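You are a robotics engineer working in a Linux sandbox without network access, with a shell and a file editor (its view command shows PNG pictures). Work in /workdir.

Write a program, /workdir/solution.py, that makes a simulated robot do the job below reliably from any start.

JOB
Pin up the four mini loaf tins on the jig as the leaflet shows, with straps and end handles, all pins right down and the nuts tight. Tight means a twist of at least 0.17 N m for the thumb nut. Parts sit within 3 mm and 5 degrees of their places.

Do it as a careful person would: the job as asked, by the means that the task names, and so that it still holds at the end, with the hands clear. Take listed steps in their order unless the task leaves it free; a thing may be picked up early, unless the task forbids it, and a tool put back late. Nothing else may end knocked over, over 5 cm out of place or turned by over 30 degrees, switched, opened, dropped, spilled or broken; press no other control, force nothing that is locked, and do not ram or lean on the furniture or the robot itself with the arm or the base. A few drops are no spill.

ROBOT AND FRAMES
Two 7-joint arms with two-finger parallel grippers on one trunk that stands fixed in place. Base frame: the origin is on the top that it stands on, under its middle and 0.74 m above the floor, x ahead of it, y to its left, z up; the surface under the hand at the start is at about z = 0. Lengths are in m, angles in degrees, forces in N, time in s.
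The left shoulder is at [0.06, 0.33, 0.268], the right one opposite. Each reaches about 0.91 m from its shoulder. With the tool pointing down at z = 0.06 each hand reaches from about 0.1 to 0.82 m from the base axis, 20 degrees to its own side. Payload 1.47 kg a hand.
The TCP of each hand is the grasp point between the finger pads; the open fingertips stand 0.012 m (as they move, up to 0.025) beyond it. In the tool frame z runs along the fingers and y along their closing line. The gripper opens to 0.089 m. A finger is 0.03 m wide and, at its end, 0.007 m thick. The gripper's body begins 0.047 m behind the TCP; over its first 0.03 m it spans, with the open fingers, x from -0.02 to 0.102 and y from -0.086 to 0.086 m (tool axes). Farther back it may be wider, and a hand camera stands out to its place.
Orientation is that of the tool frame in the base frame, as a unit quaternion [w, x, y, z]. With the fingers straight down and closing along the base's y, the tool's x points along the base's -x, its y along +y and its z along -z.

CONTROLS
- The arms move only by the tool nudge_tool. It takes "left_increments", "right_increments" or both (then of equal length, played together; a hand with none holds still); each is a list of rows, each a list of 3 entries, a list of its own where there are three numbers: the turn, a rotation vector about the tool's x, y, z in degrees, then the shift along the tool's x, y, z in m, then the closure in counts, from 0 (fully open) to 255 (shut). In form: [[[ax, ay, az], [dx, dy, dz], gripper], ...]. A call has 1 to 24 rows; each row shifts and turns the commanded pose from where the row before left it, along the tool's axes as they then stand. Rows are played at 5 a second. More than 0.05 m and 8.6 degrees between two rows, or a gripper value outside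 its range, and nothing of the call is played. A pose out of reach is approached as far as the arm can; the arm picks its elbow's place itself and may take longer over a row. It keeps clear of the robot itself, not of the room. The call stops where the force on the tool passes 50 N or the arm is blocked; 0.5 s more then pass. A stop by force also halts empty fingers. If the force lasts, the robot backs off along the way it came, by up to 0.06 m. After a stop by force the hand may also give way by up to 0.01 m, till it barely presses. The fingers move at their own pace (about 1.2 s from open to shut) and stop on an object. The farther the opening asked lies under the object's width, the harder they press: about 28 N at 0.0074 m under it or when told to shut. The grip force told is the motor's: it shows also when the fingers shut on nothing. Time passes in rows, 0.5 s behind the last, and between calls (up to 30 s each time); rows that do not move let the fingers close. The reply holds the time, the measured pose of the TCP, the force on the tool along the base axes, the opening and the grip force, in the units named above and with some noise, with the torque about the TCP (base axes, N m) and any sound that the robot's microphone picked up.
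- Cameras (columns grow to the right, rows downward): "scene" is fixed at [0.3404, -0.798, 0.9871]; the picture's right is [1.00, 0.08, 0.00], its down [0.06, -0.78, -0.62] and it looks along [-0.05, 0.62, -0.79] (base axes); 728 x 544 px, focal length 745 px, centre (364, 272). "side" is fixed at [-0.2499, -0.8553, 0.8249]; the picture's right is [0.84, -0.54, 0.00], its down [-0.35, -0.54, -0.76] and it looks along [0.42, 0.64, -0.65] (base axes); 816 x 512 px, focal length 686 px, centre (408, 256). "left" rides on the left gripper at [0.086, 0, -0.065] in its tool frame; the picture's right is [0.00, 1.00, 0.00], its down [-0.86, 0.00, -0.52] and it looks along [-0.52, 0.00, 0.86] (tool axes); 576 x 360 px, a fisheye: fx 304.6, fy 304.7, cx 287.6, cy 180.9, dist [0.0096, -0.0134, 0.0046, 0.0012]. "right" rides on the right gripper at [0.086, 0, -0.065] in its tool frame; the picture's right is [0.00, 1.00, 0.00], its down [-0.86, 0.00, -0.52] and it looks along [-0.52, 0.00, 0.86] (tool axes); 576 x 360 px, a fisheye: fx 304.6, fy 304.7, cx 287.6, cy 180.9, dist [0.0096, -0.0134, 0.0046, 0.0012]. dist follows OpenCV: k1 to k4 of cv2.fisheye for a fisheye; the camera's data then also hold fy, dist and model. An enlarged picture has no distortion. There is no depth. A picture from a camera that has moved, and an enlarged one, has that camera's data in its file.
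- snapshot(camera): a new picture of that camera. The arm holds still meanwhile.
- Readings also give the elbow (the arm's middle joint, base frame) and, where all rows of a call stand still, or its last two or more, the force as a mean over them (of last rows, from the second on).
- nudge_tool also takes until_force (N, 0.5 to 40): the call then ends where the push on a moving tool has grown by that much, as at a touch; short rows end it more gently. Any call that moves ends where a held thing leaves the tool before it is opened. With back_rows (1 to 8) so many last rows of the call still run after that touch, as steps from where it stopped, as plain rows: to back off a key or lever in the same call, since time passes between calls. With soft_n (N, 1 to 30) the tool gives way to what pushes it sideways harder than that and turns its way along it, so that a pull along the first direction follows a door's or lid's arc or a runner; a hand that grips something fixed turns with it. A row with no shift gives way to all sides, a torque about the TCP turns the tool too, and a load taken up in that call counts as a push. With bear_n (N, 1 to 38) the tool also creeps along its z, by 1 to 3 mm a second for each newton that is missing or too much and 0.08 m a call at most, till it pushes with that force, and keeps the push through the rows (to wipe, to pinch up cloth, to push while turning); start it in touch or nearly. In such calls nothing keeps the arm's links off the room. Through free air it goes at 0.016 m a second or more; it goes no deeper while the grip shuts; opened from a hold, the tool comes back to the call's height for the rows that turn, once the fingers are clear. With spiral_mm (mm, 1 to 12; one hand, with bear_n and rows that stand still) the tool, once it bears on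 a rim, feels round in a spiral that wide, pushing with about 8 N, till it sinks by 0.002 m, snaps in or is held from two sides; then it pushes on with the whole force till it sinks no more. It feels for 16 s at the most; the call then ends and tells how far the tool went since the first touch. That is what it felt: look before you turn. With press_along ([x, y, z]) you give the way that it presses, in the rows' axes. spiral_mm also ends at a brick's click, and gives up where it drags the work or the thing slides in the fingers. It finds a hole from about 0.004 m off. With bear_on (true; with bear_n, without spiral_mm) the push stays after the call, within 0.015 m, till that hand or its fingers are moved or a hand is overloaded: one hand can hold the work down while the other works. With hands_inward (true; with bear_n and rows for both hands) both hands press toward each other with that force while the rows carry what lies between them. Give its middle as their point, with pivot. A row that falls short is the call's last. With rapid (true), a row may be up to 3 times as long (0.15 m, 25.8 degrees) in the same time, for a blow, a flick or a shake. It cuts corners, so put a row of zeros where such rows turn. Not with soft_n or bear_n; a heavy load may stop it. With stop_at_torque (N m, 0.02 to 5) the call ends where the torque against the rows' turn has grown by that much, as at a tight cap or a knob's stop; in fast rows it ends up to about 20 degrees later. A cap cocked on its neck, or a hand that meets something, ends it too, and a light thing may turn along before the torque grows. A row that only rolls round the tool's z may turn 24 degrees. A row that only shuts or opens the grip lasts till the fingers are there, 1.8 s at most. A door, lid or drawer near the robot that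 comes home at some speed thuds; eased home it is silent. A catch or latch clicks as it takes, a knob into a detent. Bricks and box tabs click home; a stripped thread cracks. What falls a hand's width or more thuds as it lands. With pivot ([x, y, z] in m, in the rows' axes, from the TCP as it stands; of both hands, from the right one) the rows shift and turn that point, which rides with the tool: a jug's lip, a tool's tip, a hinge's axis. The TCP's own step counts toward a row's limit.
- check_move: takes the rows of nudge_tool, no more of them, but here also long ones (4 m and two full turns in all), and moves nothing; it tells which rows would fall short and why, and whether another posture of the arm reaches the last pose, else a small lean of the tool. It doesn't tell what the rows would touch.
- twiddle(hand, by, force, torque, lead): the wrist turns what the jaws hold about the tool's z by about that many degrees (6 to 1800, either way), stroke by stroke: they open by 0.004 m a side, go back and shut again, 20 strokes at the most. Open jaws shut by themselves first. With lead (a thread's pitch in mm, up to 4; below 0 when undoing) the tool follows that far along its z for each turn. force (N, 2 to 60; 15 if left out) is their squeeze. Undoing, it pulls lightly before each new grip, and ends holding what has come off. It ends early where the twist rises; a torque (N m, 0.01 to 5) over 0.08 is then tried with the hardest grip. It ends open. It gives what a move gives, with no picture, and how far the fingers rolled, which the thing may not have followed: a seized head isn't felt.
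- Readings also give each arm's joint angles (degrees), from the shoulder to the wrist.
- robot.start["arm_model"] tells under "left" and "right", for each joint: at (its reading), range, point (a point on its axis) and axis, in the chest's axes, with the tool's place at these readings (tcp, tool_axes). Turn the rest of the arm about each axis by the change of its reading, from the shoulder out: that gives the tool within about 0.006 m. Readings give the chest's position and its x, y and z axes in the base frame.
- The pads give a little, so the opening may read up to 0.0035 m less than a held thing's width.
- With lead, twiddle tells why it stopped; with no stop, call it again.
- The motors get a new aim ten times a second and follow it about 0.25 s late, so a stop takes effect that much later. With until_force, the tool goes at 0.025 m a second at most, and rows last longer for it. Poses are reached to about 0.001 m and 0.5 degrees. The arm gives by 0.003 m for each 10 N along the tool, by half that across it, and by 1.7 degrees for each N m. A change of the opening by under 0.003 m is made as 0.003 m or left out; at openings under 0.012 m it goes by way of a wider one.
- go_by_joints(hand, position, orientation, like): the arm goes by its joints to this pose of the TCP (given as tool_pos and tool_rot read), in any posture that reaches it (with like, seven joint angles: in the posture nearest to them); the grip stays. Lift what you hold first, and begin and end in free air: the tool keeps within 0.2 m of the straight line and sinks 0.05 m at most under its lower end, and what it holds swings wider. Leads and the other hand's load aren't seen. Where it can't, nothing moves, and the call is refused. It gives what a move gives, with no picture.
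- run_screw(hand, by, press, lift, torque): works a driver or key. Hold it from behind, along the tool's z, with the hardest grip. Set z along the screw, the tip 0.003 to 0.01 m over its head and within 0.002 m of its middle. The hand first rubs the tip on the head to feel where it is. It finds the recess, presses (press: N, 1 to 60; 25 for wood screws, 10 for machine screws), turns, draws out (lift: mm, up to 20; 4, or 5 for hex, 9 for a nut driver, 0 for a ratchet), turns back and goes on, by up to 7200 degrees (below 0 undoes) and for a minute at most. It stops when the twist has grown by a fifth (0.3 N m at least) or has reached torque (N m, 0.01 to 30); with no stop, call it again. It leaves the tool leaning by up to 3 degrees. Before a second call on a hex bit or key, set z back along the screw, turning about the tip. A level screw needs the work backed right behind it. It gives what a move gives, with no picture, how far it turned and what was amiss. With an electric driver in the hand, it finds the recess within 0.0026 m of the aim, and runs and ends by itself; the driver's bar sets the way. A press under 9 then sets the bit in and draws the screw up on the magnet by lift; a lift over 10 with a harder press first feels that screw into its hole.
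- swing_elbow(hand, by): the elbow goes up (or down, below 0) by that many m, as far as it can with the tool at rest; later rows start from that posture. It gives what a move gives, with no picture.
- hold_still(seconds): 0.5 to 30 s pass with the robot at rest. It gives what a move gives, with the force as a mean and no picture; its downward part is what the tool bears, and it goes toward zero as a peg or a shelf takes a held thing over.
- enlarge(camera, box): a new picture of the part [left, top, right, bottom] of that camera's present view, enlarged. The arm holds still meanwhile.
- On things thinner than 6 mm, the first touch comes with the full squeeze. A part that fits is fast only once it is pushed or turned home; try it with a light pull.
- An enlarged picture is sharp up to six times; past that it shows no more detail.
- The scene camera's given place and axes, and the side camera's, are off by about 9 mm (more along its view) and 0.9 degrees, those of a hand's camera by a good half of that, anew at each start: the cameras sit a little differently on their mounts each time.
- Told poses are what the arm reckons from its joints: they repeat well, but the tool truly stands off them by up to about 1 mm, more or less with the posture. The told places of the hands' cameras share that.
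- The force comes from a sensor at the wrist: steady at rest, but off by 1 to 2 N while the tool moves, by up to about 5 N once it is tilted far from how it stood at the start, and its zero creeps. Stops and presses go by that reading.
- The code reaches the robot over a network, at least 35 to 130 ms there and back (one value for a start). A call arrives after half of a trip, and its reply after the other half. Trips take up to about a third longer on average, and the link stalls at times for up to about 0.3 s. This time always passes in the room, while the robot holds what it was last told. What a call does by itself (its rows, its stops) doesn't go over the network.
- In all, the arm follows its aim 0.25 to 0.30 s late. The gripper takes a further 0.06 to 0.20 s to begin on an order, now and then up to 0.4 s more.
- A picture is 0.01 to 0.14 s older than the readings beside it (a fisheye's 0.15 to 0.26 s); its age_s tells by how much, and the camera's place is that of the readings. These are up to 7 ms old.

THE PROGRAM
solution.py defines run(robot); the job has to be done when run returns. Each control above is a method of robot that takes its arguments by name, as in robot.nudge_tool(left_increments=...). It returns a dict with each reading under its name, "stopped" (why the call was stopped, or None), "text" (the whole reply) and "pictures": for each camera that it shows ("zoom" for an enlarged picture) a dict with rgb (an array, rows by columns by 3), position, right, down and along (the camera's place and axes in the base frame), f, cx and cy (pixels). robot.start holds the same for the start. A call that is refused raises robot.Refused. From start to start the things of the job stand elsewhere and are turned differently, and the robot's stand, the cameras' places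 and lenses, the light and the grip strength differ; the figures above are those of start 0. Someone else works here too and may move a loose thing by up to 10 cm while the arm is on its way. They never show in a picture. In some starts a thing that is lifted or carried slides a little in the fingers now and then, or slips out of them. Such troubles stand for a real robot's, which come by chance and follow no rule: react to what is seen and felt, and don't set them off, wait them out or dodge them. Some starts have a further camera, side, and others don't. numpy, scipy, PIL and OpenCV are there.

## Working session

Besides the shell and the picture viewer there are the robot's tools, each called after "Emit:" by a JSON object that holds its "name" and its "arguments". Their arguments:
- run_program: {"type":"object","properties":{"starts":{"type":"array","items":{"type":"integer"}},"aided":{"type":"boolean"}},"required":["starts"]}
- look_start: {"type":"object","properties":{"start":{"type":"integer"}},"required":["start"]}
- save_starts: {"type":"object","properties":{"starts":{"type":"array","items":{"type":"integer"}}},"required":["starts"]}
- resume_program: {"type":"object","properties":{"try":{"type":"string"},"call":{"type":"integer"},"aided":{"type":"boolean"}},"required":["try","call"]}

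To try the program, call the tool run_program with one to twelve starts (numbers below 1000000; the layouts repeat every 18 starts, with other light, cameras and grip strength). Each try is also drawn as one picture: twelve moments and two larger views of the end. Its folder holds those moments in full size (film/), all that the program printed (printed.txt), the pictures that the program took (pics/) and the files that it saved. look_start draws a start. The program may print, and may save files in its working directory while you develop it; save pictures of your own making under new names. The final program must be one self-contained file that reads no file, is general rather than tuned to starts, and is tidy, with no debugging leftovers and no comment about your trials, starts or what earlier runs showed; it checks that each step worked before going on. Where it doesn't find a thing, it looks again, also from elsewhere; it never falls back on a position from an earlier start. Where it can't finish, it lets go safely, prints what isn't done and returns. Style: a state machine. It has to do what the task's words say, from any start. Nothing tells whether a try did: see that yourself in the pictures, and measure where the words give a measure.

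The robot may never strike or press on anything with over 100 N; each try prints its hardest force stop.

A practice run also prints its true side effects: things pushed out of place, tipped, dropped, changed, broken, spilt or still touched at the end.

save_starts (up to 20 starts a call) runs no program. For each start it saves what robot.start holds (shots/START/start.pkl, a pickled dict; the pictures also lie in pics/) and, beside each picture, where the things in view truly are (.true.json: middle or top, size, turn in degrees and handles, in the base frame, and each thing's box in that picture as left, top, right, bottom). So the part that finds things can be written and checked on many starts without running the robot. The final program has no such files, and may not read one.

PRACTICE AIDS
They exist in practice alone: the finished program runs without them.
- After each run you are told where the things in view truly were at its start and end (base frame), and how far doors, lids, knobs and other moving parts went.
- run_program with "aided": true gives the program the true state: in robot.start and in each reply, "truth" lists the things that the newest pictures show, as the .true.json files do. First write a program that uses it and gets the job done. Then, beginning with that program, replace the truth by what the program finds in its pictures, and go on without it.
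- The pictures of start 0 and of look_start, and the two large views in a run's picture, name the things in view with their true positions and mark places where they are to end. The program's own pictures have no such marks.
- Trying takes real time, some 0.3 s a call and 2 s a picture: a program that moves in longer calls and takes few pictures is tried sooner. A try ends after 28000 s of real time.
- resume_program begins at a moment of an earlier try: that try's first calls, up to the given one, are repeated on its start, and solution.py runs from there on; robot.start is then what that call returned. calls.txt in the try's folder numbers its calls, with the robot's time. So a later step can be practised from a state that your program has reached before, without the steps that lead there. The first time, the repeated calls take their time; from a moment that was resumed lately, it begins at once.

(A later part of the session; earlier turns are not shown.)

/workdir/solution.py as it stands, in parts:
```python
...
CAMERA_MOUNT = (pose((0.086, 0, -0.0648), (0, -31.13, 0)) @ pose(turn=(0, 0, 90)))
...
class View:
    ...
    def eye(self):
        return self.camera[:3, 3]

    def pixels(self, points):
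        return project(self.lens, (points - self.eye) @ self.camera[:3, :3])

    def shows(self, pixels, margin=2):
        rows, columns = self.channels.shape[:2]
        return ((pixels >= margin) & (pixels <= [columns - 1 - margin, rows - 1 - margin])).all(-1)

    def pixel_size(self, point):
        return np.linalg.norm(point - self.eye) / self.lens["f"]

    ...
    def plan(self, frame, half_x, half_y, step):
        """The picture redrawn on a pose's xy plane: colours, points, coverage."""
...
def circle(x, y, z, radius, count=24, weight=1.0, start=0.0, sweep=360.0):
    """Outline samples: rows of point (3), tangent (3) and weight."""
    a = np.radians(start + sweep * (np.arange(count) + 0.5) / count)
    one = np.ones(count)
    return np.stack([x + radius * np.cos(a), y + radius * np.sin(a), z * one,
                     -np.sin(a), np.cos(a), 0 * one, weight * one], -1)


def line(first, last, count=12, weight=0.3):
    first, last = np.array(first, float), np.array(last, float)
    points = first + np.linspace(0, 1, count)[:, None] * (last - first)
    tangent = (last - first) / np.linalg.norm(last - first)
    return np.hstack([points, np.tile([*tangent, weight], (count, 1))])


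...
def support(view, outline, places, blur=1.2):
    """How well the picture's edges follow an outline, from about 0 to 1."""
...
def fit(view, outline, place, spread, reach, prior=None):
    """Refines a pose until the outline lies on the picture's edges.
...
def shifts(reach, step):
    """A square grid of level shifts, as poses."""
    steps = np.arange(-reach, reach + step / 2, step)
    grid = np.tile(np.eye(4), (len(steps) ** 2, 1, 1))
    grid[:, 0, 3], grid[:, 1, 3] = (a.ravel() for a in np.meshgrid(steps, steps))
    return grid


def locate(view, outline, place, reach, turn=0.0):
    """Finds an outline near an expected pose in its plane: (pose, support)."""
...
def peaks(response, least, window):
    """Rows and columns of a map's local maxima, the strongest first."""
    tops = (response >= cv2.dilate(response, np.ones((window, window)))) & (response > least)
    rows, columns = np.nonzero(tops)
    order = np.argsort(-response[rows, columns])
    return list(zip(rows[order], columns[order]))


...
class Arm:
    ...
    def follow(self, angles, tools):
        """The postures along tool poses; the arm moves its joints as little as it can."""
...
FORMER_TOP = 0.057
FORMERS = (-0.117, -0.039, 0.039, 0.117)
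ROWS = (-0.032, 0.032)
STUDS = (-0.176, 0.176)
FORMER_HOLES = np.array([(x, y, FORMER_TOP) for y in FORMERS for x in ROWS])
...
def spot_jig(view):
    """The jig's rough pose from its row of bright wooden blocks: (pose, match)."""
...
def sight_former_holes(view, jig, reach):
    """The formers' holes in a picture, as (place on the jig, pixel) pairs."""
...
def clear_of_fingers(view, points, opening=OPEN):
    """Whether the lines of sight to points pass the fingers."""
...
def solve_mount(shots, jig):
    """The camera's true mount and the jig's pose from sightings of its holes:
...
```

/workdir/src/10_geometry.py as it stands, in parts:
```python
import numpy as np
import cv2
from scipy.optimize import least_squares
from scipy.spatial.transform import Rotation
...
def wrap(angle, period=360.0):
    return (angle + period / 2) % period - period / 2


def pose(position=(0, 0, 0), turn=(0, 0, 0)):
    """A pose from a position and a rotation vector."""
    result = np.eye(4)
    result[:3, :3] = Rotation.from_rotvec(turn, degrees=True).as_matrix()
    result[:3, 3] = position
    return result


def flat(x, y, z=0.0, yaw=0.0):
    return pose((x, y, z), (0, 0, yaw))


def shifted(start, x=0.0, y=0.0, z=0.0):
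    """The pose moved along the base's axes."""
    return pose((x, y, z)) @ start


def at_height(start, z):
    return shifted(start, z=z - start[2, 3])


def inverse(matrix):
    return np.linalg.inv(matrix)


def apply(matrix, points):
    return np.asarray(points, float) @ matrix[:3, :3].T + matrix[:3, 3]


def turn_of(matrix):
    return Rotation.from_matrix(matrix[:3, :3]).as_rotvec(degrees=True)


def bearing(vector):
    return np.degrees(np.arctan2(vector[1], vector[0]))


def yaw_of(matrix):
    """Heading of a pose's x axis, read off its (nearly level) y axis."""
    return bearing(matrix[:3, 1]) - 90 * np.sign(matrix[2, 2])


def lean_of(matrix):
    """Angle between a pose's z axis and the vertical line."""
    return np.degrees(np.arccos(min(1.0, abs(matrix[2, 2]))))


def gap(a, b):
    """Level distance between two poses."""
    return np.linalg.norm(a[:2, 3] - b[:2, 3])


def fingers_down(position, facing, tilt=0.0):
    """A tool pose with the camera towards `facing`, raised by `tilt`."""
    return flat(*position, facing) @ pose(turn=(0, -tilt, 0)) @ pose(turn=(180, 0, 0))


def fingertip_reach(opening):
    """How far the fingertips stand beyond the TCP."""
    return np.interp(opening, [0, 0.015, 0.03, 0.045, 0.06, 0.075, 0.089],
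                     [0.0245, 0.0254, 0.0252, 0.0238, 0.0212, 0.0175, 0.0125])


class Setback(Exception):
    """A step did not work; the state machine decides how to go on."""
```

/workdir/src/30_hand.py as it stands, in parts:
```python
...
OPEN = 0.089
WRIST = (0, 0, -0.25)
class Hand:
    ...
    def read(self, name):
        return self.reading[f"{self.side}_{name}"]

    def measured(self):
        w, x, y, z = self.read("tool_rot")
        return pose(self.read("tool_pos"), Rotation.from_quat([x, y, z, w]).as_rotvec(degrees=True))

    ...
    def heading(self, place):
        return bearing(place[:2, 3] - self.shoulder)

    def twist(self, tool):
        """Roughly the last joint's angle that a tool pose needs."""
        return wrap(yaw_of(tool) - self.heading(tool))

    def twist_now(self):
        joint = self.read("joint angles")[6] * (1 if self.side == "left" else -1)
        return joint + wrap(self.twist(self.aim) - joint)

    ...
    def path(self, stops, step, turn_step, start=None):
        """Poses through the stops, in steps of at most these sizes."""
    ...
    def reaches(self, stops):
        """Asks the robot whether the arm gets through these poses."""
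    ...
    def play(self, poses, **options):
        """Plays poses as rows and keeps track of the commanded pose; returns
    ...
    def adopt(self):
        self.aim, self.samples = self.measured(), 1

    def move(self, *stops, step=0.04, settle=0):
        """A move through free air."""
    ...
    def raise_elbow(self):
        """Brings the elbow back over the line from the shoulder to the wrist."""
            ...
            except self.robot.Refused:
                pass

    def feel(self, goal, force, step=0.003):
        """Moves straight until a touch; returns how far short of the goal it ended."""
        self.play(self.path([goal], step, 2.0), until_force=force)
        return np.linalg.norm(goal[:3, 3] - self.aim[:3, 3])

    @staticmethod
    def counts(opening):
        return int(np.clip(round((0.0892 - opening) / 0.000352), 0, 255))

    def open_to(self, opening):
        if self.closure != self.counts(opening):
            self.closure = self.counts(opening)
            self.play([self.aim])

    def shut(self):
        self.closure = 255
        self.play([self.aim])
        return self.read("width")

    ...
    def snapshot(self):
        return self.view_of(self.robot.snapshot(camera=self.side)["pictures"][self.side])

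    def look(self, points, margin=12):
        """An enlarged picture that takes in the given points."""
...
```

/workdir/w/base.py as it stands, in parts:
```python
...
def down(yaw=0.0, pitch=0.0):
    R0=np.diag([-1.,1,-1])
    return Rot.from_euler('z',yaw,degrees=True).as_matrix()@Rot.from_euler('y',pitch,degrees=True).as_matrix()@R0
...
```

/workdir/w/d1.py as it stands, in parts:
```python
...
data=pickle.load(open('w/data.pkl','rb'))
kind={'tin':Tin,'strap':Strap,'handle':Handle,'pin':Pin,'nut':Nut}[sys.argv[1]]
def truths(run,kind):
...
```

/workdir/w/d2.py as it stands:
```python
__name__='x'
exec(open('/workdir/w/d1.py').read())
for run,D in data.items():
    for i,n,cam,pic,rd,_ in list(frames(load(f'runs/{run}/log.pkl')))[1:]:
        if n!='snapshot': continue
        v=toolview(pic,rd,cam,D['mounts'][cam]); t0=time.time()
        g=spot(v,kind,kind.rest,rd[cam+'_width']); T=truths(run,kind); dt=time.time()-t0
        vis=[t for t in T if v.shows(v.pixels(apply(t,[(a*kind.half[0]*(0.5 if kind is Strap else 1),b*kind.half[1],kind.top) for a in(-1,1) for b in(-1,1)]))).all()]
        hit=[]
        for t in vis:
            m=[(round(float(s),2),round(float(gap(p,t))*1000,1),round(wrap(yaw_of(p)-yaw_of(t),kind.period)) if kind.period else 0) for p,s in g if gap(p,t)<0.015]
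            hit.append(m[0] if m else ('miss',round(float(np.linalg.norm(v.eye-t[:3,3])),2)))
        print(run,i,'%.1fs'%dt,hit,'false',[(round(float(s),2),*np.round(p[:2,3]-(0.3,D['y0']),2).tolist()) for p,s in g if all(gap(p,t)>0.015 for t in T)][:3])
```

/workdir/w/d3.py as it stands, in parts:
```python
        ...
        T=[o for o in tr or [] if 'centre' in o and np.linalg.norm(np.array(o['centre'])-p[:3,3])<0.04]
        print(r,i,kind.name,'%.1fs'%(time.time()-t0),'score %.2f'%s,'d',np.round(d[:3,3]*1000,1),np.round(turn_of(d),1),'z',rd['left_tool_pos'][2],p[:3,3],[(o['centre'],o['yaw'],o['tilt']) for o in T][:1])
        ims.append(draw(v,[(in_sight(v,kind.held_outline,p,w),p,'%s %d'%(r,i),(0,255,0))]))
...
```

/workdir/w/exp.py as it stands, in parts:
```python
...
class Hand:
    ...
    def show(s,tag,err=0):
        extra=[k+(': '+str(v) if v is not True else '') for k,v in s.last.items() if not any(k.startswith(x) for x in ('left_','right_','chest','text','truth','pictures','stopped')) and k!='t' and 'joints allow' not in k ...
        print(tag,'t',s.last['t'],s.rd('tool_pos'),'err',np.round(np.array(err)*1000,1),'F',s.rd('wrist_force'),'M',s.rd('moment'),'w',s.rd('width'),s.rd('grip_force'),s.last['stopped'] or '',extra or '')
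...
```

View /workdir/w/a.png

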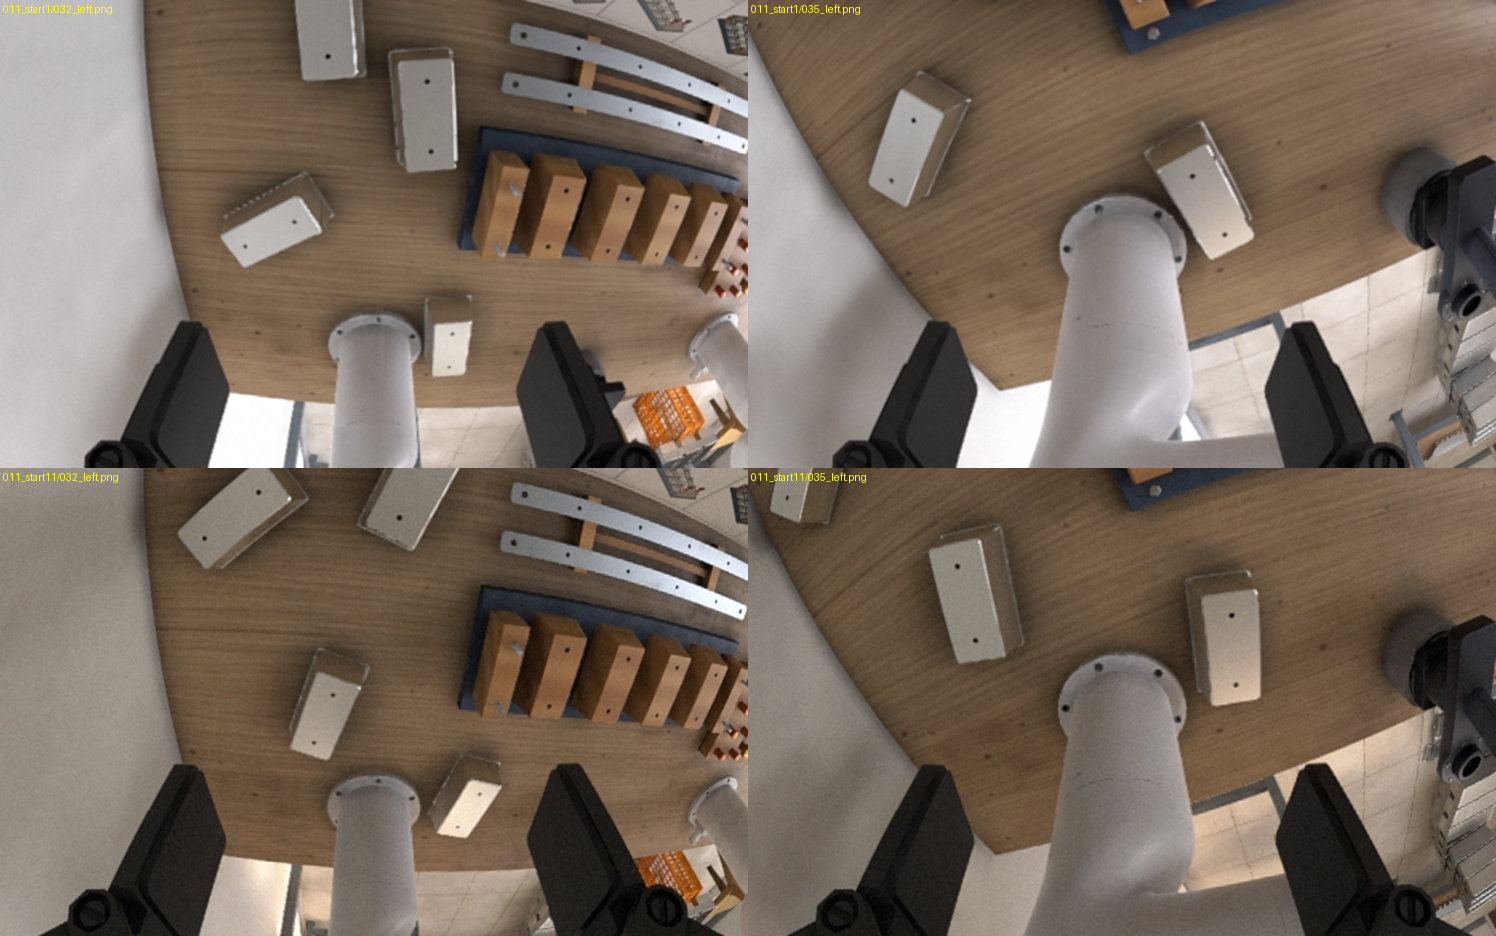

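```bash
cd /workdir; rm -f src/45_room.py src/50_parts.py; cat > src/45_parts.py <<'E'


# ---------------------------------------------------------------------------
# The parts.  A part's frame has z up from the face that it rests on and x along
# its length; a round part's x points towards the camera that sees it.
# ---------------------------------------------------------------------------


@dataclass(eq=False)
class Kind:
    name: str
    half: tuple             # half length and half width of its top face
    top: float              # height of that face
    period: int             # turn after which it looks the same; 0 if round
    tint: tuple             # the mix of colour channels that sets it off from wood
    outline: np.ndarray     # edges seen from above; those of weight 1 tell it apart
    rest: float             # its height where it is laid out
    supply: tuple           # where on the bench, from the jig, the search begins
    grips: list             # (effort, tool pose in the part's frame)
    opening: float          # of the fingers that go round it
    width: float            # of the fingers that hold it
    hover: float            # distance from which it is looked at before the grip
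    depth: float            # how far it goes down into or over its seat
    held_outline: np.ndarray = None     # edges seen between the fingers, if others
    socket: tuple = None    # height and radius of a hole that shows its seat


def holes(places, z, radius):
    return np.vstack([circle(x, 0, z, radius) for x in places])


def long_edge(half_x, y, z, count=12):
    return line((0.004 - half_x, y, z), (half_x - 0.004, y, z), count, 0.05)


def end_edges(half_x, low_y, high_y, z):
    return np.vstack([line((x, low_y + 0.004, z), (x, high_y - 0.004, z), 6, 0.05)
                      for x in (-half_x, half_x)])


def grips(tips, facings, tilts):
    """Grips with the fingertips at one of the given points, the first being the best."""
    return [(abs(tilt) / 30 + 30 * abs(x - tips[0][0]),
             fingers_down((x, y, z + 0.008 * abs(np.sin(np.radians(tilt)))), facing, tilt)
             @ pose((0, 0, -0.025)))
            for x, y, z in tips for facing in facings for tilt in tilts]


PIN_HEAD = np.vstack([circle(0, 0, 0.02, 0.0061, 14, 1, 100, 160),
                      circle(0, 0, 0.0003, 0.0064, 14, 1, -75, 150)])
NUT_TOP = np.vstack([circle(0, 0, 0.027, 0.0032), circle(0, 0, 0.0265, 0.0122, 12, 0.05, 100, 160)])
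GREY = (0, -1, -1)

TIN = Kind(
    "tin", half=(0.051, 0.023), top=0.042, period=180, tint=GREY,
    outline=np.vstack([holes(ROWS, 0.042, 0.0024), end_edges(0.051, -0.023, 0.023, 0.041),
                       long_edge(0.051, -0.023, 0.041), long_edge(0.051, 0.023, 0.041)]),
    rest=0.0, supply=(-0.03, 0.3),
    grips=grips([(x, 0, 0.021) for x in (0, 0.025, -0.025)], (0, 180), (0, 15, -15, 30, -30)),
    opening=0.068, width=0.05, hover=0.07, depth=0.04)
STRAP = Kind(
    "strap", half=(0.189, 0.01), top=0.0025, period=180, tint=GREY,
    outline=np.vstack([holes(FORMERS, 0.0025, 0.0024), holes(STUDS, 0.0025, 0.0033),
                       end_edges(0.189, -0.01, 0.01, 0.0025),
                       long_edge(0.189, -0.01, 0.0025, 48), long_edge(0.189, 0.01, 0.0025, 48)]),
    rest=0.0142, supply=(0.14, 0),
    grips=grips([(0, 0, -0.0027)], (0, 180), (0,)),
    opening=0.034, width=0.02, hover=0.06, depth=0.021)
PIN = Kind(
    "pin", half=(0.007, 0.007), top=0.02, period=0, tint=(0, 1, -0.3),
    outline=np.vstack([PIN_HEAD, *(line((0, y, 0.009), (0, y, 0.018), 6, 0.5) for y in (-0.0063, 0.0063))]),
    rest=0.025, supply=(-0.04, -0.29),
    grips=grips([(0, 0, 0.0055)], range(0, 360, 45), (0, -15, 15)),
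    opening=0.028, width=0.0137, hover=0.04, depth=0.02,
    held_outline=np.vstack([PIN_HEAD, *(line((0, 0.00215 * side, -0.0153), (0, 0.0007 * side, -0.0197), 6, 0.5)
                                        for side in (-1, 1))]),
    socket=(0.0, 0.0024))
HANDLE = Kind(                          # its lip stands on the +y side
    "end handle", half=(0.048, 0.016), top=0.0025, period=360, tint=GREY,
    outline=np.vstack([holes(ROWS, 0.0025, 0.0033), end_edges(0.048, -0.013, 0.019, 0.0025),
                       long_edge(0.048, -0.013, 0.0025), long_edge(0.041, 0.0178, 0.017)]),
    rest=0.0, supply=(0.15, -0.3),
    grips=grips([(0, 0.0178, 0.006)], (0, 180), (0, 15, -15)),
    opening=0.016, width=0.0023, hover=0.06, depth=0.018)
NUT = Kind(
    "thumb nut", half=(0.013, 0.013), top=0.027, period=0, tint=(0, -1, 1),
    outline=NUT_TOP, rest=0.004, supply=(-0.04, -0.33),
    grips=grips([(0, 0, 0.0188)], range(0, 360, 45), (0, -15, 15)),
    opening=0.038, width=0.0247, hover=0.04, depth=0.009,
    held_outline=np.vstack([NUT_TOP, circle(0, 0, 0, 0.0075, 16, 1, -65, 130)]),
    socket=(-0.006, 0.0033))

# The leaflet's steps: each part with its seat on the jig.
STEPS = ([(TIN, flat(0, y, 0.018)) for y in FORMERS]
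         + [(STRAP, flat(x, 0, 0.06, 90)) for x in ROWS]
         + [(PIN, flat(x, y, 0.0625)) for y in FORMERS for x in ROWS]
         + [(HANDLE, flat(0, y, 0.0625, 0 if y > 0 else 180)) for y in STUDS]
         + [(NUT, flat(x, y, 0.071)) for y in STUDS for x in ROWS])
NUT_TRAVEL = 0.0063     # from set on to tight
NUT_TORQUE = 0.25
E
cat > src/50_seeing.py <<'E'


# ---------------------------------------------------------------------------
# Seeing the parts
# ---------------------------------------------------------------------------


def facing_camera(kind, place, view):
    """A round part's pose turned towards the camera."""
    return place if kind.period else place @ flat(0, 0, 0, bearing(apply(inverse(place), view.eye)))


def in_sight(view, outline, place, opening):
    """The samples of an outline that the picture shows past the fingers."""
    points = apply(place, outline[:, :3])
    return outline[view.shows(view.pixels(points), 4) & clear_of_fingers(view, points, opening)]


def likeness(view, outline, place, opening):
    """Support for a part: its telling edges and its other edges must both show."""
    outline = in_sight(view, outline, place, opening)
    telling = outline[:, 6] == 1
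    if telling.sum() < 14:
        return 0.0
    blur = 1.2 * np.clip(round(0.0003 / view.pixel_size(place[:3, 3])), 1, 3)
    scores = [support(view, group, place, blur) for group in (outline[telling], outline[~telling]) if len(group)]
    return min(np.mean(scores), 1.25 * min(scores))


def glimpses(view, kind, rest):
    """Rough poses of the patches in a picture that have a part's colour and size."""
    step, margin = (0.003 if kind.period else 0.002), 0.008
    height = rest + kind.top * (1 if kind.period else 0.75)
    above = view.eye[2] - height
    middle = view.eye[:2] + 0.5 * above * view.camera[:2, 2] / max(-view.camera[2, 2], 0.5)
    reach = np.clip(1.3 * above, 0.2, 0.42)
    colours, points, seen = view.plan(flat(*middle, height), reach, reach, step)
    tint = colours @ np.float32(kind.tint)
    tint = np.clip(np.where(seen, tint - np.median(tint[seen]), 0), -0.1, 0.6).astype(np.float32)
    count = int((np.hypot(*kind.half) + margin) / step)
    x, y = np.meshgrid(*[np.arange(-count, count + 1) * step] * 2)
    yaws = np.arange(0, 180, np.degrees(0.008 / kind.half[0])) if kind.period else [0.0]
    matches = []
    for yaw in yaws:
        u, v, _ = np.moveaxis(apply(flat(0, 0, 0, -yaw), np.stack([x, y, 0 * x], -1)), -1, 0)
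        outside = (np.maximum(abs(u) - kind.half[0], abs(v) - kind.half[1]) if kind.period
                   else np.hypot(u, v) - kind.half[0])
        face, rim = (np.float32(mask / mask.sum()) for mask in (outside <= 0, (outside > 0) & (outside <= margin)))
        on_face, on_rim = cv2.filter2D(tint, -1, face), cv2.filter2D(tint, -1, rim)
        variance = cv2.filter2D(tint ** 2, -1, (face + rim) / 2) - (on_face + on_rim) ** 2 / 4
        matches.append((on_face - on_rim) / 2 / np.sqrt(np.maximum(variance, 0) + 0.05 ** 2))
    matches = np.array(matches)
    return [flat(*points[row, column, :2], rest, yaws[matches[:, row, column].argmax()])
            for row, column in peaks(matches.max(0), 0.4, 2 * int(kind.half[1] / step) + 1)[:24]]


def pin_down(view, kind, place, reach, opening):
    """A resting part's exact pose near an expected one: (pose, likeness)."""
    place = facing_camera(kind, place, view)
    outline = in_sight(view, kind.outline, place, opening)
    if len(outline) < 20:
        return place, 0.0
    size = view.pixel_size(place[:3, 3])
    step = max(1.3 * size, reach / 9)
    sweep = np.arange(-int(reach / step), int(reach / step) + 1) * step if kind.period else [0]
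    tries = np.vstack([place @ shifts(reach, step) @ flat(0, 0, 0, np.degrees(arc / kind.half[0]))
                       for arc in sweep])
    best = tries[support(view, outline[::2], tries, 1.2 * np.clip(round(step / size), 1, 4)).argmax()]
    outline = in_sight(view, kind.outline, best, opening)
    if len(outline) < 20:
        return place, 0.0
    found = fit(view, outline, best, (0.003, 0.003, 0, 0, 0, 3 if kind.period else 0), max(1.2 * step, 0.0007))
    return found, likeness(view, kind.outline, found, opening)


def overlap(kind, a, b):
    """Whether two sightings of a kind of part take up the same room."""
    return (abs((inverse(a) @ b)[:2, 3]) < 1.7 * np.array(kind.half)).all()


def spot(view, kind, rest, opening):
    """All parts of a kind that a picture shows resting at this height."""
    found = []
    for place in glimpses(view, kind, rest):
        starts = [place] if kind.period < 360 else [
            place @ flat(0, 0, 0, yaw) @ flat(0, -0.003) for yaw in (0, 180)]
        found += [pin_down(view, kind, start, 0.008, opening) for start in starts]
    parts = []
    for place, score in sorted(found, key=lambda entry: -entry[1]):
        if score > 0.66 and not any(overlap(kind, other, place) for other in parts):
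            parts.append(place)
    return parts


def in_grip(view, kind, expected, opening):
    """A held part's pose, which may have slid between the pads: (pose, likeness)."""
    expected = facing_camera(kind, expected, view)
    edges = kind.outline if kind.held_outline is None else kind.held_outline

    def fitted(start):
        outline = in_sight(view, edges, start, opening)
        if len(outline) < 20:
            return start, 0.0
        spread = (0.003, 0.0007, 0.002, 1, 2, 0.7 if kind.period else 0)
        found = fit(view, outline, start, spread, 0.0012, expected)
        return found, likeness(view, edges, found, opening)

    near = fitted(expected)
    if near[1] > 0.85 or len(in_sight(view, edges, expected, opening)) < 20:
        return near
    slides = np.array([expected @ pose((x, y, z), (0, pitch, 0))
                       for x in np.arange(-0.012, 0.0121, 0.001) for y in (-0.001, 0, 0.001)
                       for z in np.arange(-0.009, 0.0091, 0.003) for pitch in range(-12, 13, 4)])
    far = fitted(slides[support(view, in_sight(view, edges, expected, opening)[::2], slides, 2.4).argmax()])
    return far if far[1] > near[1] + 0.05 else near


def sight_socket(view, kind, seat):
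    """The seat shifted onto the hole that a pin or a nut goes to, where that shows."""
    height, radius = kind.socket
    hole = facing_camera(kind, shifted(seat, z=height), view)
    found, score = locate(view, circle(0, 0, 0, radius, 24, 1, -110, 220), hole, 0.002)
    return shifted(seat, *(found - hole)[:2, 3]) if score > 0.6 and gap(found, hole) < 0.0025 else seat
E
cat > src/55_bench.py <<'E'


# ---------------------------------------------------------------------------
# Keeping clear of the room
# ---------------------------------------------------------------------------

SIDE_WALL = 0.55    # from the jig's middle, along it


def hand_balls(tool, opening):
    """Balls (x, y, z, radius) round the camera, the gripper's body and the wrist."""
    side = 0.025 + opening / 2
    balls = np.array([(0.086, 0, -0.065, 0.024), (0.05, 0, -0.1, 0.025), (-0.04, 0, -0.125, 0.036),
                      (0, side, -0.064, 0.018), (0, -side, -0.064, 0.018),
                      (0, 0, -0.11, 0.05), (0, 0, -0.2, 0.055), (0, 0, -0.3, 0.07)])
    return np.c_[apply(tool, balls[:, :3]), balls[:, 3]]


def finger_balls(tool, opening):
    points = [(x, side * (opening / 2 + 0.0035), fingertip_reach(opening) - back)
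              for x in (-0.009, 0, 0.009) for side in (-1, 1) for back in (0.004, 0.016)]
    return np.c_[apply(tool, points), np.full(len(points), 0.004)]


class Bench:
    """What is known of the work place: the jig's pose and the loose parts."""

    def __init__(self):
        self.jig = None
        self.loose = {kind: [] for kind, _ in STEPS}

    def clearance(self, balls):
        """Least distance between balls and the jig, the bench, the leaflet
        behind the straps, the bowls beside it and the two walls."""
        x, y, z = apply(inverse(self.jig), balls[:, :3]).T
        distances = [np.max([abs(x) - 0.055, abs(y) - 0.195, z - 0.08], 0),
                     z,
                     np.max([0.865 * (0.195 + 0.58 * z - x), abs(y) - 0.215, z - 0.265], 0),
                     np.max([0.26 - x, z - 0.06], 0),
                     0.385 - x,
                     SIDE_WALL - y]
        return (np.min(distances, 0) - balls[:, 3]).min()

    def elbow_room(self, balls, part):
        """Least distance between balls and the loose parts but one."""
        least = 1.0
        for kind, places in self.loose.items():
            for place in places:
                if place is not part:
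                    x, y, z = apply(inverse(place), balls[:, :3]).T
                    beside = (np.maximum(abs(x) - kind.half[0], abs(y) - kind.half[1]) if kind.period
                              else np.hypot(x, y) - kind.half[0]) - 0.06 * kind.top
                    least = min(least, (np.maximum(beside, z - kind.top) - balls[:, 3]).min())
        return least

    def note(self, kind, places):
        """Takes in new sightings of loose parts, in place of older ones."""
        for place in places:
            x, y, _ = apply(inverse(self.jig), place[:3, 3])
            if (abs(x) < 0.06 and abs(y) < 0.2) or (x > 0.2 and abs(y) < 0.21) or x > 0.3:
                continue
            self.forget(kind, place)
            self.loose[kind].append(place if kind.period else flat(*place[:3, 3], yaw_of(self.jig)))

    def forget(self, kind, place):
        self.loose[kind] = [other for other in self.loose[kind] if not overlap(kind, other, place)]

    def route(self, hand, start, goal, opening):
        """Stops from one pose to another, as low as the things on the bench allow."""
        for height in (0.16, 0.21, 0.28):
            ends = [at_height(end, max(end[2, 3], height)) for end in (start, goal)]
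            way = hand.path(ends[1:], 0.04, 15, ends[0])
            if self.clearance(np.vstack([hand_balls(tool, opening) for tool in way])) > 0.008:
                break
        return [*ends, goal]

    def passable(self, hand, stops, opening):
        """Whether hand and arm get through the stops without touching the room."""
        tools = hand.path(stops, 0.06, 15)
        postures = hand.arm.follow(hand.read("joint angles"), tools)
        for track, margin in (([hand_balls(tool, opening) for tool in tools], 0.003),
                              ([hand.arm.balls(angles) for angles in postures], 0.012)):
            room = [self.clearance(balls) for balls in track]
            if min(room) < min(margin, room[0] - 0.002):
                return False
        # A tightly folded arm swings its elbow out, which needs room.
        folded = np.maximum(-62 - postures[:, 1], postures[:, 3] - 178)
        cramped = apply(inverse(self.jig), (*hand.shoulder, 0))[1] > SIDE_WALL - 0.42
        if cramped and folded.max() > max(folded[0], 0):
            return False
        return hand.reaches(stops)


def strain(hand, tool):
    """A cost that grows as a pose nears the limits of the arm."""
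    radius = hand.radius(tool @ pose(WRIST))
    return 25 * max(0.25 - radius, 0) + 25 * max(radius - 0.66, 0) + (hand.twist(tool) / 180) ** 4


def viewpoints(hand, target, distance):
    """Tool poses whose camera looks at a target, as (cost, pose), the handiest first."""
    found = []
    for turn in range(-135, 136, 45):
        for tilt in (0, 15):
            axes = fingers_down((0, 0, 0), hand.heading(flat(*target)) + turn, tilt)
            tool = pose(target - apply(axes @ CAMERA_MOUNT, (0, -0.1 * distance, distance))) @ axes
            cramped = 10 * max(0.33 - hand.radius(tool @ pose(WRIST)), 0)
            found.append((strain(hand, tool) + cramped + abs(turn) / 400 - tilt / 100, tool))
    return sorted(found, key=lambda entry: entry[0])
E
cat > src/60_job.py <<'E'


# ---------------------------------------------------------------------------
# The job, as a state machine: each state is a method that returns the next.
# ---------------------------------------------------------------------------

# Calibration views: turn from the arm's heading, tilt, height, place along the jig.
CALIBRATION_VIEWS = [(130, 0, 0.14, 0), (45, 0, 0.13, 0.08), (-45, 0, 0.14, -0.08),
                     (-130, 0, 0.13, 0), (-90, 25, 0.16, 0.06), (-30, 0, 0.19, -0.05)]
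# Places on the bench, from the jig, that a search looks at.
LOOKOUTS = [(0.03, 0.32), (-0.16, 0.2), (-0.15, 0.42), (0.14, 0.42), (0.14, 0), (-0.14, -0.03),
            (-0.04, -0.3), (0.15, -0.3), (-0.18, -0.24), (0.03, -0.46)]
MOST_SETBACKS = 8


@dataclass
class Errand:
    """One way to bring a part to its seat."""
    cost: float
    part: np.ndarray
    grip: np.ndarray        # the tool's pose in the part's frame
    seats: list             # equivalent poses of the seat, the handiest first


class Job:
    def __init__(self, robot):
        self.robot = robot
        self.hands = [Hand(robot, side) for side in ("left", "right")]
        self.hand = None
        self.bench = Bench()
        self.steps = list(STEPS)
        self.setbacks = []
        self.kind = self.errand = self.seat = self.held = self.lookouts = None

    def run(self):
        state = self.find_jig
        while state:
            try:
                state = state()
            except (Setback, self.robot.Refused) as trouble:
                self.setbacks.append(str(trouble))
                state = self.recover if len(self.setbacks) < MOST_SETBACKS else self.give_up

    # -- getting about -------------------------------------------------------

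    def park(self, hand):
        """Takes a hand up and out of the other's way."""
        if hand.side == "left":
            goal = fingers_down((*(hand.shoulder + (0.32, -0.03)), 0.6), 0)
        else:
            goal = fingers_down((*(hand.shoulder + (0.25, -0.24)), 0.42), -45)
        hand.raise_elbow()
        hand.move(at_height(hand.aim, max(hand.aim[2, 3], 0.3)), goal)

    def use(self, hand):
        if hand is not self.hand:
            self.hand = self.hands[1 - self.hands.index(hand)]
            self.park(self.hand)
            self.hand = hand
        if hand.jig is not None:
            self.bench.jig = hand.jig
        hand.raise_elbow()

    def able_hands(self):
        return [hand for hand in self.hands if hand.jig is not None]

    def travel(self, goal):
        """Goes to a pose over the top of things, if there is a way."""
        hand, opening = self.hand, self.hand.read("width")
        stops = self.bench.route(hand, hand.aim, goal, opening)
        if not self.bench.passable(hand, stops, opening):
            return False
        hand.move(*stops, settle=2)
        return True

    def look_at(self, target, distance, skip=0):
        """A wide picture of a place on the bench, or None if no hand gets there."""
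        choices = {hand: viewpoints(hand, target, distance) for hand in self.able_hands()}
        for hand in sorted(choices, key=lambda h: choices[h][0][0] + 0.5 * (h is not self.hand)):
            self.use(hand)
            hand.open_to(OPEN)
            for _, tool in choices[hand][skip:skip + 8]:
                if self.bench.clearance(hand_balls(tool, OPEN)) > 0.02 and self.travel(tool):
                    return hand.snapshot()
        return None

    def look_for(self, place, reach):
        """The present kind of part near a pose, in a close picture: (pose, likeness)."""
        points = apply(place, self.kind.outline[:, :3])
        view = self.hand.look(np.vstack([points + (x, y, 0) for x in (-reach, reach) for y in (-reach, reach)]))
        return pin_down(view, self.kind, place, reach, self.hand.read("width"))

    # -- states: getting ready -----------------------------------------------

    def find_jig(self):
        self.use(self.hands[0])
        hand = self.hand
        start = min(self.robot.start["left_tool_pos"][1], 0.45)
        views = [(start, 0), (start - 0.15, -30), (start, 40), (start - 0.3, 0)]
        for y, facing in np.roll(views, -len(self.setbacks), 0):
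            hand.move(fingers_down((0.4, y, 0.36), facing, 12), settle=1)
            jig, match = spot_jig(hand.snapshot())
            if match > 0.5:
                self.bench.jig = jig
                return self.calibrate
        raise Setback("the jig was not found")

    def calibrate(self):
        """Each hand that works at the jig learns its camera's mount from the formers' holes."""
        for hand in self.hands:
            if hand.jig is None and hand.radius(self.bench.jig) < 0.55:
                self.use(hand)
                self.calibrate_hand(hand)
        if not self.able_hands():
            raise Setback("the jig is out of reach")
        return self.next_step

    def calibrate_hand(self, hand):
        jig, shots, misfit = self.bench.jig, [], None
        way_round = 1 if hand.twist_now() > 0 else -1
        for turn, tilt, height, y in CALIBRATION_VIEWS:
            axes = fingers_down((0, 0, 0), hand.heading(jig) + way_round * turn, tilt)
            if self.travel(pose(apply(jig, (0, y, FORMER_TOP)) - apply(axes, (0, 0, height - FORMER_TOP))) @ axes):
                view = hand.look(apply(jig, FORMER_HOLES), 30)
                sightings = sight_former_holes(view, jig, 0.024 if len(shots) < 2 else 0.008)
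                if len(sightings) >= 3:
                    shots.append((view, sightings))
                    hand.mount, jig, misfit = solve_mount(shots, at_height(jig, 0))
        if len(shots) < 4 or misfit > 0.0007:
            hand.mount = CAMERA_MOUNT
            raise Setback(f"the {hand.side} camera did not make out the formers' holes")
        hand.jig = self.bench.jig = jig

    # -- states: fetching a part ---------------------------------------------

    def next_step(self):
        if not self.steps:
            return self.retreat
        self.kind = self.steps[0][0]
        self.setbacks, self.errand, self.held = [], None, None
        self.begin_search()
        return self.approach if self.bench.loose[self.kind] else self.search

    def begin_search(self):
        order = sorted(LOOKOUTS, key=lambda place: np.linalg.norm(np.subtract(place, self.kind.supply)))
        self.lookouts = [(place, skip) for skip in (0, 3) for place in order]

    def search(self):
        """Looks from one place after another until a part is seen."""
        kind = self.kind
        if not self.lookouts:
            self.setbacks.append(f"no {kind.name} was found within reach")
            return self.give_up
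        place, skip = self.lookouts.pop(0)
        view = self.look_at(apply(self.bench.jig, (*place, 0.02)), 0.34 if kind.period else 0.23, skip)
        if view is not None:
            self.bench.note(kind, spot(view, kind, kind.rest, OPEN))
        return self.approach if self.bench.loose[kind] else self.search

    def errands(self, hand):
        """The ways in which a hand might fetch one of the known parts, the best first."""
        kind, bench, found = self.kind, self.bench, []
        seats = [hand.jig @ self.steps[0][1] @ flat(0, 0, 0, yaw) for yaw in range(0, 360, kind.period or 45)]
        for effort, grip in kind.grips:
            puts = [(strain(hand, seat @ grip), hand.twist(seat @ grip), seat) for seat in seats
                    if bench.clearance(hand_balls(seat @ grip, kind.opening)) > 0.004]
            for part in bench.loose[kind]:
                pick = part @ grip
                body = hand_balls(pick, kind.opening)
                room = min(bench.clearance(body),
                           bench.elbow_room(np.vstack([body, finger_balls(pick, kind.opening)]), part))
                ends = sorted(((cost + abs(twist - hand.twist(pick)) / 400, seat) for cost, twist, seat in puts
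                               if kind is not STRAP or abs(wrap(yaw_of(seat) - yaw_of(part))) <= 90),
                              key=lambda end: end[0])
                if ends and room > 0.001:
                    cost = effort + strain(hand, pick) + ends[0][0] + 100 * max(0.012 - room, 0)
                    found.append(Errand(cost, part, grip, [seat for _, seat in ends[:3]]))
        return sorted(found, key=lambda errand: errand.cost)

    def way_out(self, pick):
        """Stops that lift a part: straight up at first, then back along the fingers."""
        clear = 0.022 if self.kind is PIN else 0.008
        return [shifted(pick, z=clear), shifted(pick, z=clear) @ pose((0, 0, clear - self.kind.hover))]

    def approach(self):
        """Goes to where the fingers point at a part that can be taken to the seat."""
        kind, bench = self.kind, self.bench
        choices = {hand: errands for hand in self.able_hands() if (errands := self.errands(hand))}
        for hand in sorted(choices, key=lambda h: choices[h][0].cost + 0.4 * (h is not self.hand)):
            if choices[hand][0].cost > 6:
                continue
            self.use(hand)
            for errand in choices[hand][:40]:
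                pick = errand.part @ errand.grip
                way_in = bench.route(hand, hand.aim, pick @ pose((0, 0, -kind.hover)), kind.opening)
                if not bench.passable(hand, way_in + [pick], kind.opening):
                    continue
                hand.closure = hand.counts(kind.opening)
                hand.move(*way_in, settle=2)
                lift = self.way_out(pick)
                for seat in errand.seats:
                    onward = bench.route(hand, lift[-1], seat @ errand.grip, kind.opening)
                    if bench.passable(hand, [pick, *lift, *onward], kind.opening):
                        self.errand, self.seat = errand, seat
                        return self.examine
        if kind is TIN:
            return self.drag
        bench.loose[kind] = []
        return self.search

    def examine(self):
        """A last look at the part, which may have been moved."""
        kind, bench, errand = self.kind, self.bench, self.errand
        found, score = self.look_for(errand.part, 0.01)
        if score < 0.6:
            bench.forget(kind, errand.part)
            bench.note(kind, spot(self.hand.snapshot(), kind, errand.part[2, 3], kind.opening))
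            self.begin_search()
            raise Setback(f"the {kind.name} was no longer where it had been seen")
        if not kind.period:
            found = flat(*found[:3, 3], yaw_of(errand.part))
        moved = gap(found, errand.part) > 0.005 or abs(wrap(yaw_of(found) - yaw_of(errand.part))) > 3
        bench.forget(kind, errand.part)
        bench.note(kind, [found])
        errand.part = found
        self.hand.move(found @ errand.grip @ pose((0, 0, -(kind.hover if moved else 0.6 * kind.hover))),
                       settle=2 * moved)
        return self.examine if moved else self.grasp

    def grasp(self):
        kind, hand, errand = self.kind, self.hand, self.errand
        pick = errand.part @ errand.grip
        if hand.feel(pick, 5, 0.005) > 0.002:
            raise Setback(f"the fingers met something on the way to the {kind.name}")
        hand.shut()
        if not hand.holds(kind.width):
            raise Setback(f"the fingers did not close on the {kind.name}")
        self.bench.forget(kind, errand.part)
        self.held = inverse(hand.measured()) @ errand.part
        hand.move(*self.way_out(pick), step=0.012)
        return self.carry

    def drag(self):
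        raise Setback("no tin can be gripped where it lies")

    # -- states: setting it in -----------------------------------------------

    def tool_for(self, seat, above=0.0):
        return shifted(seat, z=above) @ inverse(self.held)

    def carry(self):
        kind, hand = self.kind, self.hand
        over = self.tool_for(self.seat, kind.depth + 0.008)
        hand.move(*self.bench.route(hand, hand.aim, over, kind.width), step=0.03, settle=2)
        return self.align

    def align(self):
        """Measures the part in the fingers and brings it exactly over its seat."""
        kind, hand = self.kind, self.hand
        for _ in range(3):
            if not hand.holds(kind.width):
                raise Setback(f"the {kind.name} slipped out")
            expected = hand.measured() @ self.held
            points = apply(expected, (kind.outline if kind.held_outline is None else kind.held_outline)[:, :3])
            view = hand.look(np.vstack([points, self.seat[:3, 3]]), 25)
            found, score = in_grip(view, kind, expected, hand.read("width"))
            if score < 0.5:
                raise Setback(f"the {kind.name} was not made out between the fingers")
            if not kind.period:
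                found = found @ flat(0, 0, 0, -yaw_of(inverse(expected) @ found))
            self.held = inverse(view.tool) @ found
            if kind.socket:
                self.seat = sight_socket(view, kind, self.seat)
            over = self.tool_for(self.seat, kind.depth + 0.008)
            small = np.linalg.norm((over - hand.aim)[:3, 3]) < 0.004
            hand.move(over, step=0.01, settle=0 if small else 2)
            if small:
                break
        return self.insert

    def insert(self):
        kind, hand = self.kind, self.hand
        home = self.tool_for(self.seat)

        def shortfall():
            return hand.measured()[2, 3] - home[2, 3]

        hand.move(shifted(home, z=kind.depth + 0.004), step=0.01)
        hand.feel(shifted(home, z=-0.002), 4, 0.0025)
        if shortfall() > 0.004:
            hand.spiral(12 if kind is PIN else 8)
        if shortfall() > 0.004 or not hand.holds(kind.width):
            raise Setback(f"the {kind.name} did not go onto its seat")
        hand.open_to(kind.width + 0.013)
        self.held = None
        return self.tighten if kind is NUT else self.check

    def tighten(self):
        """Runs the nut down with the fingers upright over the stud."""
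        hand = self.hand
        height = self.seat[2, 3] + 0.044
        for _ in range(7):
            hand.move(fingers_down((*self.seat[:2, 3], height), yaw_of(hand.aim)), step=0.01)
            if hand.twiddle(NUT_TORQUE):
                return self.check
            height = max(hand.aim[2, 3], self.seat[2, 3] + 0.045 - NUT_TRAVEL)
        raise Setback("the thumb nut did not get tight")

    def check(self):
        """Looks whether the part sits in its place, and feels whether pins and nuts are down."""
        kind, hand = self.kind, self.hand
        seat = shifted(self.seat, z=-NUT_TRAVEL * (kind is NUT))
        hand.move(shifted(hand.aim, z=kind.hover), step=0.02, settle=2)
        found, score = self.look_for(seat, 0.005)
        if score < 0.35 or gap(found, seat) > 0.003:
            raise Setback(f"the {kind.name} was not seen in its place")
        if kind.socket and abs(self.touch_top(seat)) > 0.0015:
            raise Setback(f"the {kind.name} is not right down")
        self.steps.pop(0)
        return self.next_step

    def touch_top(self, seat):
        """Presses on a seated part with shut fingers; returns how far it stands proud."""
        hand = self.hand
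        hand.closure = hand.counts(0.004)
        top = fingers_down((*seat[:2, 3], seat[2, 3] + self.kind.top + fingertip_reach(0.004)), yaw_of(hand.aim))
        hand.move(shifted(top, z=0.02), settle=3)
        hand.move(shifted(top, z=0.007), step=0.01)
        hand.feel(shifted(top, z=-0.005), 6, 0.002)
        proud = hand.measured()[2, 3] - top[2, 3]
        hand.move(shifted(top, z=0.02), step=0.01)
        return proud

    # -- states: trouble and the end -----------------------------------------

    def back_off(self):
        hand = self.hand
        hand.adopt()
        if hand.aim[2, 3] < 0.15:
            hand.move(hand.aim @ pose((0, 0, -0.04)), step=0.015)

    def recover(self):
        if self.kind is None:
            self.back_off()
            return self.find_jig
        hand = self.hand
        if self.held is not None and hand.holds(self.kind.width):
            hand.move(shifted(hand.aim, z=0.015), step=0.01)
            return self.carry
        self.held = None
        hand.open_to(self.kind.opening)
        self.back_off()
        return self.approach if self.bench.loose[self.kind] else self.search

    def give_up(self):
        left = Counter(kind.name for kind, _ in self.steps)
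        print(f"Stopped because {self.setbacks[-1]}. Not done:",
              ", ".join(f"{count} x {name}" for name, count in left.items()))
        return self.retreat

    def retreat(self):
        try:
            self.back_off()
            self.hand.open_to(OPEN)
            self.park(self.hand)
        except (Setback, self.robot.Refused) as trouble:
            print(f"The hand is not parked: {trouble}.")
        return None


def run(robot):
    Job(robot).run()
E
python3 - <<'E'
s=open('src/10_geometry.py').read()
s=s.replace("import numpy as np\nimport cv2\n","from collections import Counter\nfrom dataclasses import dataclass\n\nimport cv2\nimport numpy as np\n")
open('src/10_geometry.py','w').write(s)
s=open('src/30_hand.py').read()
s=s.replace('''    @staticmethod
    def counts(opening):''','''    def spiral(self, force):
        """Bears down and feels round until the held part sinks in."""
        self.play([self.aim] * 2, bear_n=force, spiral_mm=3.5, press_along=(-self.aim[2, :3]).tolist())

    def twiddle(self, torque):
        """Turns a nut on, stroke by stroke; returns whether it got tight."""
        self.reading = self.robot.twiddle(hand=self.side, by=1800, lead=1.0, torque=torque, force=15)
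        self.closure = self.counts(self.read("width"))
        self.adopt()
        return "rose to the torque" in (self.reading["stopped"] or "")

    # -- fingers -------------------------------------------------------------

    @staticmethod
    def counts(opening):''')
s=s.replace('''        self.play([self.aim])
        return self.read("width")
''','''        self.play([self.aim])

    def holds(self, width):
        return self.closure == 255 and abs(self.read("width") - width) < min(0.6 * width, 0.002 + 0.05 * width)
''')
open('src/30_hand.py','w').write(s)
E
cat > w/devtail.py <<'E'

import pickle, time, sys, traceback
np.set_printoptions(precision=4,suppress=True,linewidth=200)
class LogRobot:
    def __init__(s,r):
        s.r=r; s.start=r.start; s.Refused=r.Refused; s.log=[('start',{},s.strip(r.start),time.time())]; s.t=0; s.truth=[]
    def strip(s,d):
        d=dict(d); d['pictures']={k:{a:(b if a!='rgb' else cv2.imencode('.png',b)[1]) for a,b in p.items()} for k,p in d.get('pictures',{}).items()}; return d
    def __getattr__(s,n):
        def f(**k):
            try: d=getattr(s.r,n)(**k)
            except s.Refused as e: print('      REFUSED',n,e); raise
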